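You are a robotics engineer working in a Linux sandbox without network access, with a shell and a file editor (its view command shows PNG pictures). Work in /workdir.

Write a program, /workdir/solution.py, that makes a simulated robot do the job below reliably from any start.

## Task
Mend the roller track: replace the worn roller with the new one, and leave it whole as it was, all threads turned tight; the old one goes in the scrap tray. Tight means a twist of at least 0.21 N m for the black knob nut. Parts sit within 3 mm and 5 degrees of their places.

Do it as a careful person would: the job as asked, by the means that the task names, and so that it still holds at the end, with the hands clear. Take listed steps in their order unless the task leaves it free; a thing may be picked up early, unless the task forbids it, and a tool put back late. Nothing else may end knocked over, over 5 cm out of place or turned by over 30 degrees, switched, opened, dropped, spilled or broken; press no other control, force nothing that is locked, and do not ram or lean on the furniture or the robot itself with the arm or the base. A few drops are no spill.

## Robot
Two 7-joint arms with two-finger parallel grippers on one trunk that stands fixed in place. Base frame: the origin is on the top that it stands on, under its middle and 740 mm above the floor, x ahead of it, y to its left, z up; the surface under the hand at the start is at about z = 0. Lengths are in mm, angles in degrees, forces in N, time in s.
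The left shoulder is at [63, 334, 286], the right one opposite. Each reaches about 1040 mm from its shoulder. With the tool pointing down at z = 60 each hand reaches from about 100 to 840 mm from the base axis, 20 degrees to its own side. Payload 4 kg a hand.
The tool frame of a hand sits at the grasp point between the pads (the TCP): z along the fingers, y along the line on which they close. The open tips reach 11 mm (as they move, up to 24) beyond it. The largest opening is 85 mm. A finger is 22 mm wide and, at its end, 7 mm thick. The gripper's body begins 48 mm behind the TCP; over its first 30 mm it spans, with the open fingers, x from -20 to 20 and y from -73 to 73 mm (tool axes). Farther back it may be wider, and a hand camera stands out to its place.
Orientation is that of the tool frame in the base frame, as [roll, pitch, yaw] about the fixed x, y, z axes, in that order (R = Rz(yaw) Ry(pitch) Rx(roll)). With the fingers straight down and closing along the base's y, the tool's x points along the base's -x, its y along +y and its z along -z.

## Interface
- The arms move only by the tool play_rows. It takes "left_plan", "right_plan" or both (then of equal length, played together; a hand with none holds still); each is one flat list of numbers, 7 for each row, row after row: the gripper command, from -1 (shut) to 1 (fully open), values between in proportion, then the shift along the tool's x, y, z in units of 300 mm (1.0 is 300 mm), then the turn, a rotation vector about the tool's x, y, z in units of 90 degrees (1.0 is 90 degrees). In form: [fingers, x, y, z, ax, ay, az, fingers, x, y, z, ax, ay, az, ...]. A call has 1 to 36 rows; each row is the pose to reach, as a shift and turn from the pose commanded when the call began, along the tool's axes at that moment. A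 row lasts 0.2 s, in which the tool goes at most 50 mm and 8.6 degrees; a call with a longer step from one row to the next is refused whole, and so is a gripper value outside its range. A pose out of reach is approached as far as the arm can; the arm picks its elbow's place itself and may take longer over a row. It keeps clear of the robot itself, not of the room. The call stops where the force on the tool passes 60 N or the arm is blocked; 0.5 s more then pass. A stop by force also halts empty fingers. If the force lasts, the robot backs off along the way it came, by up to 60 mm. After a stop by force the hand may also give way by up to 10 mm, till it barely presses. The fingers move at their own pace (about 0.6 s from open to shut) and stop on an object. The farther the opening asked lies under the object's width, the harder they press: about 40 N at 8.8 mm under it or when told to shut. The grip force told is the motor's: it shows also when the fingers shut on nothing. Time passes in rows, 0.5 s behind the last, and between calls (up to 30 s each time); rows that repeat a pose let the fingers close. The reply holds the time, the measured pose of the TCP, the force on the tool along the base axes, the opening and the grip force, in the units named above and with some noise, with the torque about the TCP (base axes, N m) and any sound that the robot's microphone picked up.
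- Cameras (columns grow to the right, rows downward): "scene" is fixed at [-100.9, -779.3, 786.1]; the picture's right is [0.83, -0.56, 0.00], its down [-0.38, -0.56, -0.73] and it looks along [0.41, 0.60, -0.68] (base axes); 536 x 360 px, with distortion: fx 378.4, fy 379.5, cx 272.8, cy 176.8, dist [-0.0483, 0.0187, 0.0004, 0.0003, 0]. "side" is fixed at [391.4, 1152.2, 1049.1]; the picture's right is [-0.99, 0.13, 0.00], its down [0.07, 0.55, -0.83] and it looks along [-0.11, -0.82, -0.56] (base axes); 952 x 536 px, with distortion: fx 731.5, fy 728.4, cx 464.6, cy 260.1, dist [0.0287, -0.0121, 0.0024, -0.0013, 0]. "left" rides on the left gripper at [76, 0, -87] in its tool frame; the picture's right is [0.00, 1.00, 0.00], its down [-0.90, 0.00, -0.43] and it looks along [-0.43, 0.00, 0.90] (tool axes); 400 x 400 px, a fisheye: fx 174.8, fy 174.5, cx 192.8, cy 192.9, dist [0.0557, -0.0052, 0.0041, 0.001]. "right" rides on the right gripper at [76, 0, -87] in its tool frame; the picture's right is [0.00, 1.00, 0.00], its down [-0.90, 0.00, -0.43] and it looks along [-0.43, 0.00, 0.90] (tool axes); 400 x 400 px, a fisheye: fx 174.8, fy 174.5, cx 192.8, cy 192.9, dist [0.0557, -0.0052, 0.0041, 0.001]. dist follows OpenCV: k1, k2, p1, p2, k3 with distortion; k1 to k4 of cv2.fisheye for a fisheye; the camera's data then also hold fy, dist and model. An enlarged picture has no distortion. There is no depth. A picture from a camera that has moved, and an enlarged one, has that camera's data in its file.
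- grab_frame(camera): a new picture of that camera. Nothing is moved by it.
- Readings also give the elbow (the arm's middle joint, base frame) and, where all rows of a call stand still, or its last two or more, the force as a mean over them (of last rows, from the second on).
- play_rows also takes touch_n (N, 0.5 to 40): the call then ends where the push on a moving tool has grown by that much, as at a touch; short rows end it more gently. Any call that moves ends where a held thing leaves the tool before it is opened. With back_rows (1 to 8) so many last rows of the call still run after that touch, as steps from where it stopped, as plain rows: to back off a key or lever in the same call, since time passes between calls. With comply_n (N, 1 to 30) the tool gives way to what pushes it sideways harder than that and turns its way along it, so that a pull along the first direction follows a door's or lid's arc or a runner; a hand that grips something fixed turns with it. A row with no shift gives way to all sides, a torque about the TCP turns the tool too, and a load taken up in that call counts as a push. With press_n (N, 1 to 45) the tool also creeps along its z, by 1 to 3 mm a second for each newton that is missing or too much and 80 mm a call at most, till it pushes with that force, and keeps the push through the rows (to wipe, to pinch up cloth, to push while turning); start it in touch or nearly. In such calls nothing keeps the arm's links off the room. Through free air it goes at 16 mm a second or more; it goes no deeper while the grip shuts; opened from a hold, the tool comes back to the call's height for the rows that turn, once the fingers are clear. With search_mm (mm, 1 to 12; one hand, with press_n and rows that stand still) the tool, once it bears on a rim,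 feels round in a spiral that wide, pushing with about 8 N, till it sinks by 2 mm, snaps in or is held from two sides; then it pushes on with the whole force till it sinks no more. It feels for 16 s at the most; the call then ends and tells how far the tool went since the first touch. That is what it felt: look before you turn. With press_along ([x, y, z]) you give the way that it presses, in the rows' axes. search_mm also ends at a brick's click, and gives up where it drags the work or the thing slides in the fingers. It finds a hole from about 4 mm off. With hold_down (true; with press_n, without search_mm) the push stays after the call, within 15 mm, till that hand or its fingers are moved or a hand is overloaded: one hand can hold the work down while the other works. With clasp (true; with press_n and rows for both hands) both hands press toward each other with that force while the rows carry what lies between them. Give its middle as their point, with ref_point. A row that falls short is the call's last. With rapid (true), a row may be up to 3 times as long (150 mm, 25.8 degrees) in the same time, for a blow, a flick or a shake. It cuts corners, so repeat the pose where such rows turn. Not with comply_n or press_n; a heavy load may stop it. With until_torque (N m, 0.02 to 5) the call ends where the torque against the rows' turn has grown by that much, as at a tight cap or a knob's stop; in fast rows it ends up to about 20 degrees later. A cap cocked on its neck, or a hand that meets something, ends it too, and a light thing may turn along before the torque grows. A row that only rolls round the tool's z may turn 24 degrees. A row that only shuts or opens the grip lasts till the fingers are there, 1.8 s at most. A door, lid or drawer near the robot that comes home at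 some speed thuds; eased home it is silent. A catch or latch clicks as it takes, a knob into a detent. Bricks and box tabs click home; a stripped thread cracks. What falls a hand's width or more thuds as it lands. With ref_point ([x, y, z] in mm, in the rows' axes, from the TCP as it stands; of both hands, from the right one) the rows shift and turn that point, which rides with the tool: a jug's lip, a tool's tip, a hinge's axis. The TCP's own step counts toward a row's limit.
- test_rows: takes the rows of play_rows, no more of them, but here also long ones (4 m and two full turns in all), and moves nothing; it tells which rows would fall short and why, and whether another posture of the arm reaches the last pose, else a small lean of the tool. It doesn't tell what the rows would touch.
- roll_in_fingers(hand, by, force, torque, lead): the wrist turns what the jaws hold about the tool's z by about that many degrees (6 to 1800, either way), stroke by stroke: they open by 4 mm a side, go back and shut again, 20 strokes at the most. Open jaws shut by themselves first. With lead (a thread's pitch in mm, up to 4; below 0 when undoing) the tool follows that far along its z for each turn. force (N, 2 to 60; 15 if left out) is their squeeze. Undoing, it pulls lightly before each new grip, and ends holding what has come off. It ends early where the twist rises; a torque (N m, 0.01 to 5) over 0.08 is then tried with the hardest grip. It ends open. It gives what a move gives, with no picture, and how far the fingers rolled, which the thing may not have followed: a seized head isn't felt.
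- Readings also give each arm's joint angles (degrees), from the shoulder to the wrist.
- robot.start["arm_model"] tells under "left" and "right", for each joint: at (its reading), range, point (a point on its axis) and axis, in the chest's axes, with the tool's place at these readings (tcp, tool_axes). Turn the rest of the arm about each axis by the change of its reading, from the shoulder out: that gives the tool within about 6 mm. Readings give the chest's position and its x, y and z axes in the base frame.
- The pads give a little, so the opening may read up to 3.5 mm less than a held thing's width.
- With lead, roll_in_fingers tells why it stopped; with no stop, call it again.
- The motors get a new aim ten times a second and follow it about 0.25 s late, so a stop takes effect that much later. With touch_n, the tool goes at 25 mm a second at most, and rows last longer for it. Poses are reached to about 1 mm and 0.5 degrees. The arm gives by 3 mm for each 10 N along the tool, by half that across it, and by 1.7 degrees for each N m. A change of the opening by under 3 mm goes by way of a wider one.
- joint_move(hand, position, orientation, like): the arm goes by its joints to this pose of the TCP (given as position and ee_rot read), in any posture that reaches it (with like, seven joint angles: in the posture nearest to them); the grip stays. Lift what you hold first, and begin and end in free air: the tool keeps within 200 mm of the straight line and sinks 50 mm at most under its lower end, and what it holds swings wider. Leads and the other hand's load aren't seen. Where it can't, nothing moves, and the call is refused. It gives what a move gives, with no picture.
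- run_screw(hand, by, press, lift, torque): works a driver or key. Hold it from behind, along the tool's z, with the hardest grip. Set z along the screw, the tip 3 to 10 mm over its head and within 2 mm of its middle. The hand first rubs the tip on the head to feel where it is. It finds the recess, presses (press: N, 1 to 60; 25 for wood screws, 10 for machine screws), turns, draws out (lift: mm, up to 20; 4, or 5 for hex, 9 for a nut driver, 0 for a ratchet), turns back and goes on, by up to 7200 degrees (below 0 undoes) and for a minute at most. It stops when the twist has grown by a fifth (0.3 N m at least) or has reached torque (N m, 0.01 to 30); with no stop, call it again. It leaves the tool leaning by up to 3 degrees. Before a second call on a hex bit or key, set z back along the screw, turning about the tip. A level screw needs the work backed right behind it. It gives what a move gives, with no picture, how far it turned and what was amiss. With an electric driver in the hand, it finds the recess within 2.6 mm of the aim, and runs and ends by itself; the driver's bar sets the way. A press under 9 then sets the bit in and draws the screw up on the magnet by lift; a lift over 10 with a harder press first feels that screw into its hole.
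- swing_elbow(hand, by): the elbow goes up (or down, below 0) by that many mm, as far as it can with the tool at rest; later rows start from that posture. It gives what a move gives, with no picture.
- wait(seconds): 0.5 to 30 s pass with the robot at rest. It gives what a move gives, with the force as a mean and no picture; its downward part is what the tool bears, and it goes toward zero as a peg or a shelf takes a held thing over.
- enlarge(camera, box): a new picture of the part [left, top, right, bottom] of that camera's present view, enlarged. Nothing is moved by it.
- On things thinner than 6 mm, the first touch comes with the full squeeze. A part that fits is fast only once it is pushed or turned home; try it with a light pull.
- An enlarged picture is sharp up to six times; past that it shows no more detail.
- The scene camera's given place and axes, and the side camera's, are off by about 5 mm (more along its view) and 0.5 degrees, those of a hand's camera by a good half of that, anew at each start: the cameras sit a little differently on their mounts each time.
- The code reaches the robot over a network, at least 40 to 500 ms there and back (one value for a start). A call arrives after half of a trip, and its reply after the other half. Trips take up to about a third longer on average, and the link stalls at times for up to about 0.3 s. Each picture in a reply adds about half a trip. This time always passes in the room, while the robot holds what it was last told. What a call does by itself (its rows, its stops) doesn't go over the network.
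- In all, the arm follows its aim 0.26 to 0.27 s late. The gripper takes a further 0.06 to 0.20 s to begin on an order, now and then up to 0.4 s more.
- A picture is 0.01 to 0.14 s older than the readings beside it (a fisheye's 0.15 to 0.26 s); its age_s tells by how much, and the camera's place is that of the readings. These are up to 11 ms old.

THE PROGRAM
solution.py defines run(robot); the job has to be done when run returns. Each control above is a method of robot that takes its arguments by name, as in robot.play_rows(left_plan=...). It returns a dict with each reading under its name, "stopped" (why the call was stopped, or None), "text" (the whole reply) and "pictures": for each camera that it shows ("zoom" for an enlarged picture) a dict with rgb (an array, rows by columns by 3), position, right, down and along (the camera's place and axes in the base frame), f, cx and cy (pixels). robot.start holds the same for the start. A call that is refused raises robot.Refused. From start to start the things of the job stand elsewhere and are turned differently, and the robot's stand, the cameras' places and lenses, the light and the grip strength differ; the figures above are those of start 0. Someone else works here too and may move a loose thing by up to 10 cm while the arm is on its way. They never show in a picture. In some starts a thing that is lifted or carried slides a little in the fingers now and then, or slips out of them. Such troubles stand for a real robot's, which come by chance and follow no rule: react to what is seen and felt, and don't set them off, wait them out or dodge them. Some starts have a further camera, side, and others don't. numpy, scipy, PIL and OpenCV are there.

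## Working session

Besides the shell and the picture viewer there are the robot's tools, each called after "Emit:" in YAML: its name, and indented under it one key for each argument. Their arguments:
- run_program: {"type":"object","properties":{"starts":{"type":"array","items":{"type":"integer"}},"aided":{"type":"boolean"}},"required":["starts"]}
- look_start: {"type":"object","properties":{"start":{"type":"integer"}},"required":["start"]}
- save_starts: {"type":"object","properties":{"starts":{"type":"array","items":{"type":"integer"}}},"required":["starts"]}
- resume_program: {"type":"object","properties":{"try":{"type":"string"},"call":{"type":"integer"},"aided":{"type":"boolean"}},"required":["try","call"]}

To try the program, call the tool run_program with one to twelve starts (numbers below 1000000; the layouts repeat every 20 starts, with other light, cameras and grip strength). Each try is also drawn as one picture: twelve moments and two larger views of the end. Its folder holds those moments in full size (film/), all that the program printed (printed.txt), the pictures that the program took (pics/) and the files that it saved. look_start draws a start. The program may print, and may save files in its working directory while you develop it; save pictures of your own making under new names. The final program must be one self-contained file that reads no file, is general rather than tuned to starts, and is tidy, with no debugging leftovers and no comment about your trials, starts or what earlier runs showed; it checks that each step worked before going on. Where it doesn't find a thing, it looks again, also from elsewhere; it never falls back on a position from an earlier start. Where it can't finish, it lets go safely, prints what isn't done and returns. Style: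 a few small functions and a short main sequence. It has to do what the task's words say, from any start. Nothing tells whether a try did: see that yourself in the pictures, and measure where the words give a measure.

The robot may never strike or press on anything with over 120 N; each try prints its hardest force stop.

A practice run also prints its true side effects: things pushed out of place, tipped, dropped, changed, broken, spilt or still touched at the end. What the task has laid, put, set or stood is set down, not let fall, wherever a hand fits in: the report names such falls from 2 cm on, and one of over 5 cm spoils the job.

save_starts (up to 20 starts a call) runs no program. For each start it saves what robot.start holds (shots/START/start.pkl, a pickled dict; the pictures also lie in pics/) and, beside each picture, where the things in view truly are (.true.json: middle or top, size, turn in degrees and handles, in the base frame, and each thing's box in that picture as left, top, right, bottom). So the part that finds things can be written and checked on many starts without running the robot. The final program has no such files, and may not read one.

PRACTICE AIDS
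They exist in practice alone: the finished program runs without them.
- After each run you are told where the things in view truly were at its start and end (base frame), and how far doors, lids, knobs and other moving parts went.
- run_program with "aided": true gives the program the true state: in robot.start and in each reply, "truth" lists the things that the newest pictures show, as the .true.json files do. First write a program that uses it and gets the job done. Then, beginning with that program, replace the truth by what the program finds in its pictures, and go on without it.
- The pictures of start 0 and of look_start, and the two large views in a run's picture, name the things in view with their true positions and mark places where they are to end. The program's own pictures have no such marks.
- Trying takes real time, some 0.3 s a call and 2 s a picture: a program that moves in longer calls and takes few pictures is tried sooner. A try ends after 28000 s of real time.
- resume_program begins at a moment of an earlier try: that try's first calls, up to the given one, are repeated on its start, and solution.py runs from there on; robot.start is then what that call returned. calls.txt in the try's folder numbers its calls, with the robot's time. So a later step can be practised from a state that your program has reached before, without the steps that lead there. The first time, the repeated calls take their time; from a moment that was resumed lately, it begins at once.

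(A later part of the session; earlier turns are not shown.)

```bash
cd /workdir && ls && ls dev dev/src && wc -l solution.py && cat dev/build.sh
```

```text
dev
pics
runs
shots
solution.py
start0
dev:
base.py
build.sh
cal.py
cam.py
col.py
ed.py
es.py
ev.py
exp.sh
gm.py
m.png
m_left.png
m_right.png
m_scene.png
mock.py
mockall.sh
mont.py
mv.py
ov.py
pp.py
rm.py
rs.py
sol_015.py
src
src015
sv.py
t1.py
tr.py
vv.py
x1.py

dev/src:
a_geometry.py
b_vision.py
c_room.py
d_arm.py
e_job.py
motion0.py
z_debug.py
1037 solution.py
#!/bin/bash
cd /workdir/dev/src
cat a_geometry.py b_vision.py c_room.py d_arm.py e_job.py > ../../solution.py
[ "$1" != final ] && cat z_debug.py >> ../../solution.py
python3 -c "import ast;ast.parse(open('/workdir/solution.py').read())" && wc -l ../../solution.py
```

```bash
cd /workdir && cat dev/src/a_geometry.py dev/src/b_vision.py
```

```text
"""Mend the roller track: knobs and rails off, worn roller into the tray, new roller in, rails and knobs back on.

Lengths are in mm and angles in degrees. A pose is a 4 x 4 matrix in the base frame. A part's own frame sits at
its middle, with x along its length and z up.
"""
import itertools
from dataclasses import dataclass
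from typing import Callable

import cv2
import numpy as np
from scipy.optimize import least_squares
from scipy.spatial.transform import Rotation


class Unfinished(Exception):
    """A step could not be done."""


# ---------------------------------------------------------------- geometry

inverse = np.linalg.inv


def frame(position=(0, 0, 0), yaw=0.0, pitch=0.0, roll=0.0):
    pose = np.eye(4)
    pose[:3, :3] = Rotation.from_euler("ZYX", [yaw, pitch, roll], degrees=True).as_matrix()
    pose[:3, 3] = position
    return pose


def motion(vector):
    """The pose given by a shift and a rotation vector."""
    pose = np.eye(4)
    pose[:3, :3] = Rotation.from_rotvec(vector[3:], degrees=True).as_matrix()
    pose[:3, 3] = vector[:3]
    return pose


def vector_of(pose):
    return np.r_[pose[:3, 3], Rotation.from_matrix(pose[:3, :3]).as_rotvec(degrees=True)]


def apply(pose, points):
    return np.asarray(points, float) @ pose[:3, :3].T + pose[:3, 3]


def raised(pose, height):
    return frame((0, 0, height)) @ pose


def yaw_of(pose):
    return np.degrees(np.arctan2(pose[..., 1, 0], pose[..., 0, 0]))


def levelled(pose):
    return frame(pose[:3, 3], yaw_of(pose))


def distance(a, b):
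    return np.linalg.norm(a[:3, 3] - b[:3, 3])


def wrap(angle):
    return (angle + 180) % 360 - 180


def steps(first, last, step):
    """Even steps, none longer than step, that lead from first to last."""
    return np.linspace(first, last, int(abs(last - first) / step) + 2)[1:]


def box(length, width, height):
    return np.array(list(itertools.product((-0.5, 0.5), repeat=3))) * (length, width, height)


def ring(diameter):
    turns = np.linspace(0, 2 * np.pi, 24, endpoint=False)
    return np.c_[np.cos(turns), np.sin(turns), 0 * turns] * diameter / 2


# ---------------------------------------------------------------- the things, as drawn on the leaflet

def ramp(value, zero, one):
    return np.clip((value - zero) / (one - zero), 0, 1)


def chroma(rgb):
    """Log ratios of red and of blue to green, which hardly change with the light."""
    light = np.log(rgb + 4.0)
    return light[..., 0] - light[..., 1], light[..., 2] - light[..., 1]


def yellow(rgb):
    r, b = chroma(rgb)
    return ramp(b, -0.22, -0.42) * ramp(r, 0.55, 0.4)


def blue(rgb):
    return ramp(chroma(rgb)[1], 0.32, 0.45)


def red(rgb):
    r, b = chroma(rgb)
    return ramp(r, 0.25, 0.4) * ramp(b, -0.5, -0.35)


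def dull(rgb):
    r, b = chroma(rgb)
    return ramp(r, -0.28, -0.16) * ramp(r, 0.7, 0.5) * ramp(abs(b), 0.4, 0.28) * ramp(rgb.max(axis=-1), 150, 110)


@dataclass(eq=False)
class Kind:
    size: tuple
    colour: Callable
    solids: list                # corner points of the convex pieces that show in the kind's colour
    holes: tuple = ()           # middles of the holes in its top
    levels: tuple = ()          # heights of its middle where it may lie: on the table, in its places, on the track
    depth: float = 0.0          # how far below its middle the fingertips reach when they grip it


RAIL_Y, RAIL_Z, KNOB_Z, ROLLER_Z, TRACK_TOP, HOLE = 68.0, 54.0, 69.5, 36.0, 78.0, 7.2
THREAD = 6.0            # how far a knob stands above its seat where its thread begins; the pitch is 1 mm
SLOTS = np.arange(-125, 126, 50)
TRACK = Kind((320, 154, 16), yellow, [box(320, 18, 16) + (0, y, 0) for y in (-RAIL_Y, RAIL_Y)],
             [(x, y, 8) for x in (-100, 100) for y in (-RAIL_Y, RAIL_Y)])
RAIL = Kind((320, 18, 16), yellow, [box(320, 18, 16)], [(-100, 0, 8), (100, 0, 8)], (8, RAIL_Z), depth=4)
KNOB = Kind((28, 28, 15), dull, [ring(28) + (0, 0, 7.5)], [(0, 0, 7.5)], (7.5, 57, KNOB_Z + THREAD), depth=5)
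ROLLER = Kind((141, 28, 28), blue, [np.vstack([ring(27.7)[:, ::-1] + (x, 0, 0) for x in (-57, 57)])], (),
              (14, 28, ROLLER_Z, 56), depth=8)
WORN = Kind(ROLLER.size, dull, ROLLER.solids, (), (14, 18, 56), depth=8)
TRAY = Kind((180, 110, 35), red, [box(180, 110, 0) + (0, 0, 17.5)], (), (17.5,))


# ---------------------------------------------------------------- seeing

SURE = 0.33             # the share of an outline that must be borne out for a thing to count as seen
LYING, ASKEW, HELD = (10, 10, 0, 0, 0, 10), (10, 10, 10, 0, 5, 10), (12, 0.5, 2, 0, 5, 0.5)     # spreads for fit
CELL = 4
GRID = np.dstack(np.meshgrid(np.arange(-200.0, 800, CELL), np.arange(-1100.0, 1100, CELL), indexing="ij"))


def grid_at(z):
    return np.dstack([GRID, np.full(GRID.shape[:2], z)])


class View:
    """A picture with its camera."""

    def __init__(self, picture, correction=np.eye(4), gap=0.0):
        self.lens, self.rgb, self.gap = picture, picture["rgb"].astype(np.float32), gap
        axes = Rotation.from_matrix(np.column_stack([picture[axis] for axis in ("right", "down", "along")]))
        self.pose = motion(np.r_[picture["position"], axes.as_rotvec(degrees=True)]) @ correction

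    def project(self, points):
        """Pixels of points in the base frame, and whether the camera has a free view that way."""
        x, y, z = np.moveaxis(apply(inverse(self.pose), points), -1, 0)
        k, off_axis = self.lens["dist"], np.hypot(x, y) + 1e-9
        angle = np.arctan2(off_axis, z)
        if self.lens.get("model") == "fisheye":
            x, y = np.array([x, y]) * angle * np.polyval([*k[::-1], 1], angle ** 2) / off_axis
            gripper = (y > 0.04) & (abs(x) < 0.3 + 1.2 * y)
            between_fingers = (y < 0.48) & (abs(x) < self.gap / 330)
            seen = (angle < 1.05) & (between_fingers | ~gripper)
        else:
            z = np.maximum(z, 1.0)
            x, y = np.array([x, y]) * np.polyval([k[1], k[0], 1], (off_axis / z) ** 2) / z
            seen = angle < 0.75
        pixels = np.stack([self.lens["cx"] + self.lens["f"] * x, self.lens["cy"] + self.lens["fy"] * y], axis=-1)
        return pixels, seen & ((pixels > 1) & (pixels < np.array(self.rgb.shape[1::-1]) - 2)).all(axis=-1)

    def sample(self, pixels):
        return cv2.remap(self.rgb, pixels.astype(np.float32), None, cv2.INTER_LINEAR)

    def from_above(self, z):
        """The colours on the table's grid at height z, and the cells that the picture shows."""
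        pixels, seen = self.project(grid_at(z))
        return self.sample(pixels), seen


def outline(view, kind, pose):
    """Points along a thing's silhouette and holes, the way it runs there and whether it is a hole's rim."""
    loops, points, ways, rims = [], [], [], []
    for solid in kind.solids:
        rays = apply(pose, solid) - view.pose[:3, 3]
        flat = rays[:, :2] / np.maximum(-rays[:, 2:], 1.0)
        loops.append((solid[cv2.convexHull(flat.astype(np.float32), returnPoints=False).ravel()], False))
    for corners, rim in loops + [(ring(HOLE)[::-2] + hole, True) for hole in kind.holes]:
        for a, b in zip(corners, np.roll(corners, -1, axis=0)):
            way, count = (b - a) / np.linalg.norm(b - a), int(np.clip(np.linalg.norm(b - a) / 2, 1, 40))
            if abs(way[0]) > 0.9 or a[2] + b[2] > -6 or pose[2, 3] > 70:     # else a support may hide this end
                points += [a + (b - a) * (k + 0.5) / count for k in range(count)]
                ways += [way] * count
                rims += [rim] * count
    return np.array(points), np.array(ways), np.array(rims)


def edges(view, kind, pose, reach):
    """Looks across the expected outline, reach pixels each way, for the place where the thing's colour ends.

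    Gives the outline's points in view, their normals in the picture, the pixels found, whether one was found, and
    whether the outline runs across the thing there.
    """
    points, ways, rims = outline(view, kind, pose)
    pixels, seen = view.project(apply(pose, points))
    normals = (view.project(apply(pose, points + 0.5 * ways))[0] - pixels)[:, ::-1] * (-1, 1)
    normals /= np.linalg.norm(normals, axis=1, keepdims=True) + 1e-9
    steps = np.arange(-reach - 2, reach + 2.1, 0.5)
    profile = view.sample(pixels[:, None] + steps[:, None] * normals[:, None])
    inside, light = kind.colour(profile), profile.sum(axis=2) + 1
    slope = np.linalg.norm(profile[:, 5:-3] - profile[:, 3:-5], axis=2)
    darker = ramp(light[:, 8:] / light[:, :-8], 0.9, 0.7) * rims[:, None]
    gate, steps = inside[:, :-8] * np.maximum(1 - inside[:, 8:], darker), steps[4:-4]
    peak = steps[np.argmax(slope * gate * np.exp(-(steps / reach) ** 2), axis=1)]
    near = np.abs(steps - peak[:, None]) <= 1.5
    weights = slope ** 2 * near + 1e-6
    pixels += normals * ((weights * steps).sum(axis=1) / weights.sum(axis=1))[:, None]
    found, across = (gate * near).max(axis=1) > 0.4, abs(ways[:, 0]) < 0.7
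    return [column[seen] for column in (points, normals, pixels, found, across)]


def fit(views, kind, pose, spread, mount_spread=(0,) * 6):
    """Lays a thing's outline onto the pictures.

    The spreads tell how far the thing's pose and the camera's mounting may be off (shift, then turn). Gives the
    pose, the correction to the camera, and the share of the outline that the pictures bear out, along the thing or
    across it, whichever is less.
    """
    spreads = np.r_[spread, mount_spread] * np.repeat((1, kind is not KNOB, 1, 1), 3)
    free, values = spreads > 0, np.zeros(np.count_nonzero(spreads))
    cameras = [view.pose for view in views]

    def settle(values):
        change = np.zeros(12)
        change[free] = values * spreads[free]
        for view, camera in zip(views, cameras):
            view.pose = camera @ motion(change[6:])
        return pose @ motion(change[:6]), motion(change[6:])

    def misfit(values):
        placed = settle(values)[0]
        return np.concatenate([((view.project(apply(placed, points))[0] - pixels) * normals).sum(axis=1) * found
                               for view, (points, normals, pixels, found, _) in zip(views, matches)])

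    def softened(values):
        errors = misfit(values)
        return np.r_[errors / (1 + (errors * 8 / reach) ** 2) ** 0.3, values]

    for reach in (12, 12, 8, 5, 3, 3):
        matches = [edges(view, kind, settle(values)[0], reach) for view in views]
        values = least_squares(softened, values, max_nfev=12).x
    found, across = (np.concatenate([match[k] for match in matches]) for k in (3, 4))
    good = found & (np.abs(misfit(values)) < 1.2)
    return (*settle(values), min(good[group].sum() / max(group.sum(), 6) for group in (across, ~across)))


def candidates(views, kind, z):
    """Level poses at height z where the pictures show a patch of the kind's colour and shape, best first."""
    layers = [view.from_above(z + np.vstack(kind.solids)[:, 2].mean()) for view in views]
    votes, voters = np.sum([(kind.colour(rgb) * seen, seen) for rgb, seen in layers], axis=0)
    evidence = np.float32(votes / np.maximum(voters, 1))
    yaws, scores, half = np.arange(0, 1 if kind is KNOB else 180, 4), [], int(kind.size[0] / CELL / 1.6) + 8
    for yaw in yaws:
        shape = np.zeros((2 * half + 1,) * 2, np.uint8)
        for solid in kind.solids:
            corners = (apply(frame(yaw=yaw), solid)[:, 1::-1] / CELL + half) * 16
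            cv2.fillConvexPoly(shape, cv2.convexHull(corners.astype(np.int32)), 1, shift=4)
        core, rim = cv2.erode(shape, None), cv2.dilate(shape, None, iterations=4) - cv2.dilate(shape, None)
        scores.append(cv2.filter2D(evidence, -1, core / core.sum() - 1.5 * rim / rim.sum()))
    best, turn = np.max(scores, axis=0), np.argmax(scores, axis=0)
    peaks = np.argwhere((best == cv2.dilate(best, np.ones((9, 9)))) & (best > 0.2))
    return [frame((*GRID[i, j], z), yaws[turn[i, j]]) for i, j in sorted(peaks, key=lambda p: -best[tuple(p)])]
```

```bash
cd /workdir && cat dev/src/c_room.py dev/src/d_arm.py
```

```text
class Room:
    """What a set of pictures tells about the table: how high things stand on it, and where a loose thing lies."""

    def __init__(self, views, track):
        self.views, self.widened = views, {}
        along, across, _ = np.moveaxis(apply(inverse(track), grid_at(0)), -1, 0)
        layers = [(np.dstack(chroma(rgb)), seen) for rgb, seen in (view.from_above(0) for view in views)]
        in_front = (abs(along) < 400) & (across < -85) & (across > -200)
        mat = np.median(np.vstack([tint[seen & in_front] for tint, seen in layers]), axis=0)
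        bare = [seen & (np.linalg.norm(tint - mat, axis=2) < 0.4 * np.linalg.norm(mat)) for tint, seen in layers]
        bare = cv2.medianBlur(np.uint8(np.any(bare, axis=0)), 3)
        patches = cv2.connectedComponents(bare)[1]
        table = np.uint8(np.isin(patches, patches[in_front & (bare > 0)]))
        cv2.fillConvexPoly(table, cv2.convexHull(cv2.findNonZero(table)), 1)
        leaflet = cv2.morphologyEx((1 - bare) * (across > 95), cv2.MORPH_OPEN, np.ones((25, 25)))
        x, y = np.moveaxis(GRID, -1, 0)
        self.top = np.max([np.where(table, np.where(bare, -50, 55), 120),
                           np.where((abs(along) < 165) & (abs(across) < 82), TRACK_TOP, -50),
                           np.where(leaflet, np.minimum(1.4 * (across - 95), 270), -50),
                           np.where((x < 82) & (abs(y) < 35), 105, -50),                        # the robot's bracket,
                           np.where(np.hypot(x, y) < 52, 400, -50),                             # its pole
                           np.where(np.hypot(x - 60, abs(y) - 330) < 50, 400, -50)], axis=0)    # and its arms' feet

    def height(self, points, radius):
        """The top of the highest thing within radius of each point."""
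        size = 2 * round(radius / CELL) + 1
        if size not in self.widened:
            disc = cv2.getStructuringElement(cv2.MORPH_ELLIPSE, (size, size))
            self.widened[size] = cv2.dilate(self.top.astype(np.float32), disc)
        cells = np.clip(np.round((points[..., :2] - GRID[0, 0]) / CELL).astype(int), 0, np.array(self.top.shape) - 1)
        return self.widened[size][cells[..., 0], cells[..., 1]]

    def clear(self, poses, balls, margin):
        """For each pose, whether the balls that ride with it stay above all things within margin of them."""
        poses = np.asarray(poses)
        middles = [poses[:, :3] @ np.r_[ball[:3], 1] for ball in balls]
        return np.all([middle[:, 2] - radius > self.height(middle, radius + margin)
                       for middle, radius in zip(middles, balls[:, 3])], axis=0)

    def locate(self, kind, last, others, views, least):
        """The pose of a thing that was last seen at last, if at all, and is none of the others; or None."""
        def possible(pose):
            return self.height(pose[:3, 3], 0) < 100 and all(np.hypot(*(pose - other)[:2, 3]) > 20 for other in others)

        def rated(guess, spread=LYING, doubt=0.0):
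            pose, _, support = fit(views, kind, guess, spread)
            if last is not None:
                doubt += max(np.hypot(*(pose - last)[:2, 3]) - 110, 0) / 500
            return (support - doubt) * possible(pose), pose

        found = [(0, None) if last is None else rated(last)]
        for level in kind.levels if found[0][0] < 0.7 else ():
            guesses = [guess for guess in candidates(views, kind, level)
                       if possible(guess) and (level > 30) == (self.height(guess[:3, 3], 0) == TRACK_TOP)]
            found += [rated(guess) for guess in guesses[:4]] + [rated(guess, ASKEW, 0.2) for guess in guesses[:1]]
        rating, pose = max(found, key=lambda entry: entry[0])
        if rating < least:
            return None
        return pose @ frame(yaw=180) if last is not None and pose[:3, 0] @ last[:3, 0] < 0 else pose


# ---------------------------------------------------------------- the arm

DOWN = frame(roll=180)
WRIST = np.array([0, 0, -310, 1.0])
OPEN, SHUT = 38.0, 0.0
HAND = np.array([(0, -23, 13, 11), (0, 23, 13, 11), (0, -33, -22, 16), (0, 33, -22, 16), (0, -36, -62, 20),
                 (0, 36, -62, 20), (76, 0, -90, 22), (-58, 0, -95, 24), (0, 0, -120, 46), (0, 0, -200, 46),
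                 (0, 0, -280, 46)], float)     # balls (x, y, z, radius) that fill the hand


class Arm:
    """One arm. Rows count from the pose last commanded, which no reading tells, so it is followed here as aim."""

    def __init__(self, robot, side):
        self.robot, self.side, self.reading = robot, side, robot.start
        self.shoulder = np.array([60, 330 if side == "left" else -330, 285.0])
        self.aim, self.checks, self.opening = self.pose, 1, OPEN
        self.correction = np.eye(4)

    def read(self, name):
        return np.array(self.reading[f"{self.side}_{name}"], float)

    @property
    def pose(self):
        return frame(self.read("position"), *self.read("ee_rot")[::-1])

    def look(self):
        picture = self.robot.grab_frame(camera=self.side)["pictures"][self.side]
        return View(picture, self.correction, self.read("finger_gap"))

    def holds(self, kind):
        return -5 < self.read("finger_gap") - kind.size[1] < 2.5

    def twist(self, centre):
        """The torque against tightening, about the upright axis through centre."""
        lever = (self.read("position") - centre) / 1000
        return (self.read("ft_torque") + np.cross(lever, self.read("contact_force")))[2]

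    # ---- reach

    def azimuth(self, point):
        return np.degrees(np.arctan2(point[..., 1] - self.shoulder[1], point[..., 0] - self.shoulder[0]))

    def comfortable(self, poses):
        """For each pose, whether the elbow and the last joint stay well inside their ranges."""
        poses = np.asarray(poses)
        wrists = poses[..., :3, :] @ WRIST
        span = np.linalg.norm(wrists - self.shoulder, axis=-1)
        return (span > 248) & (span < 715) & (abs(wrap(yaw_of(poses) - self.azimuth(wrists))) < 150)

    def reaches(self, *legs):
        """Asks the robot whether it can follow these lists of poses, one after the other."""
        poses = [pose for leg in legs for pose in leg[::-(len(leg) * len(legs) // 36 + 1)][::-1]]
        return "every row is in reach" in self.robot.test_rows(**self.plan(poses, [OPEN] * 36))["text"]

    def lifted(self, pose, z):
        """The pose at height z or above, drawn toward the shoulder if it would be out of reach up there."""
        pose = raised(pose, max(z - pose[2, 3], 0))
        x, y, up = pose[:3] @ WRIST - self.shoulder
        excess = min(np.sqrt(max(714 ** 2 - up ** 2, 0)) / np.hypot(x, y) - 1, 0)
        return frame((x * excess, y * excess, 0)) @ pose

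    # ---- ways

    def coordinates(self, pose):
        """Position, heading, lean and tilt, with the heading counted the way the last joint can turn."""
        angles = Rotation.from_matrix((pose @ DOWN)[:3, :3]).as_euler("ZYX", degrees=True)
        outward = self.azimuth(pose[:3] @ WRIST)
        return np.r_[pose[:3, 3], outward + wrap(angles[0] - outward), angles[1:]]

    def way(self, start, goal, step=35, bend=0, turning=(0, 1)):
        """Poses, one for each row, from start to goal: bent round the shoulder, and turning over a part of the way."""
        a, b, share = self.coordinates(start), self.coordinates(goal), np.linspace(0, 1, 51)
        path = a + (b - a) * np.repeat([share, ramp(share, *turning)], 3, axis=0).T
        plane = (path[:, :2] - self.shoulder[:2]) @ (1, 1j)
        detour = bend * (plane[0] * (plane[-1] / plane[0]) ** share - plane)
        path[:, :2] += np.c_[detour.real, detour.imag]
        moves = np.diff(path, axis=0, prepend=path[:1])
        rows = np.cumsum(np.maximum(np.linalg.norm(moves[:, :3], axis=1) / step, abs(moves[:, 3:]).sum(axis=1) / 8))
        path = np.transpose([np.interp(steps(0, rows[-1], 1), rows, column) for column in path.T])
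        poses = np.tile(np.eye(4), (len(path), 1, 1))
        poses[:, :3, :3] = Rotation.from_euler("ZYX", path[:, 3:], degrees=True).as_matrix()
        poses[:, :3, 3] = path[:, :3]
        return list(poses @ DOWN)

    def arch(self, start, goal, z, bend=1, turning=(0, 1), allowed=len):
        """A way that goes up to height z, across and down again; None if the part across is not allowed."""
        ends = [self.lifted(pose, max(z, start[2, 3], goal[2, 3])) for pose in (start, goal)]
        across = self.way(*ends, 30, bend, turning)
        return self.way(start, ends[0]) + across + self.way(ends[1], goal) if allowed(across) else None

    # ---- moving

    def plan(self, poses, openings):
        rows, turn = [], np.zeros(3)
        for pose, opening in zip(poses, openings):
            shift, short = np.split(vector_of(inverse(self.aim) @ pose), 2)
            long = short * (1 - 360 / max(np.linalg.norm(short), 1e-6))
            turn = min(short, long, key=lambda option: np.linalg.norm(option - turn))
            rows.append([opening / 42.5 - 1, *shift / 300, *turn / 90])
        return {f"{self.side}_plan": np.round(rows, 6).ravel().tolist()}

    def follow(self, poses, openings=None, **options):
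        """Plays the poses as rows. Gives False if something stopped the arm."""
        openings = openings or [self.opening] * len(poses)
        for k in range(0, len(poses), 36):
            self.reading = self.robot.play_rows(**self.plan(poses[k:k + 36], openings[k:]), **options)
            self.aim, self.opening = poses[k:k + 36][-1], openings[k:k + 36][-1]
            if self.reading["stopped"] or "press_n" in options or distance(self.aim, self.pose) > 10:
                self.aim, self.checks = self.pose, 1
                return False
        return True

    def glide(self, poses):
        """Follows poses through free air, and lets the reading at the end trim the aim."""
        if not self.follow(poses + poses[-1:]):
            raise Unfinished("the arm did not get where it was sent")
        self.checks = min(self.checks + 1, 6)
        self.aim = self.aim @ motion(vector_of(inverse(self.aim) @ self.pose) / self.checks)

    def move(self, goal, step=35):
        self.glide(self.way(self.aim, goal, step))

    def feel(self, goal, force, step=5):
        """Moves slowly and stops at a touch. Gives False if there was one."""
        return self.follow(self.way(self.aim, goal, step), touch_n=force)

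    def feel_for_hole(self):
        self.follow([self.aim] * 3, press_n=8, search_mm=4, press_along=(-self.aim[2, :3]).tolist())

    def fingers(self, opening):
        self.follow([self.aim], [opening])

    def take_posture(self, pose):
        """Goes by the joints to a high pose, with the elbow up. Gives False if the robot finds no way."""
        sign = 1 if self.side == "right" else -1
        outward, heading = self.azimuth(pose[:3, 3]), self.coordinates(pose)[3]
        try:
            self.reading = self.robot.joint_move(
                hand=self.side, position=pose[:3, 3].tolist(),
                orientation=Rotation.from_matrix(pose[:3, :3]).as_euler("xyz", degrees=True).tolist(),
                like=[sign * outward, 10, 0, 95, 0, 75, sign * (heading - outward)])
        except self.robot.Refused:
            return False
        self.aim, self.checks = (self.pose, 1) if distance(pose, self.pose) > 3 else (pose, 6)
        return True

    def mend_posture(self):
        """The elbow drifts aside as the arm works, which would bring the first joint to its end."""
        first = self.read("joint angles")[0] * (1 if self.side == "right" else -1)
        if abs(first - self.azimuth(self.aim[:3, 3])) > 20:
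            self.take_posture(self.aim)

    def unfold(self, pose):
        """Rises above all things and goes to a high pose, from whatever posture the arm is in."""
        self.follow(self.way(self.aim, self.lifted(self.aim, 380)))
        if not self.take_posture(pose):
            self.follow(self.way(self.aim, pose, bend=1))
            self.take_posture(pose)
```

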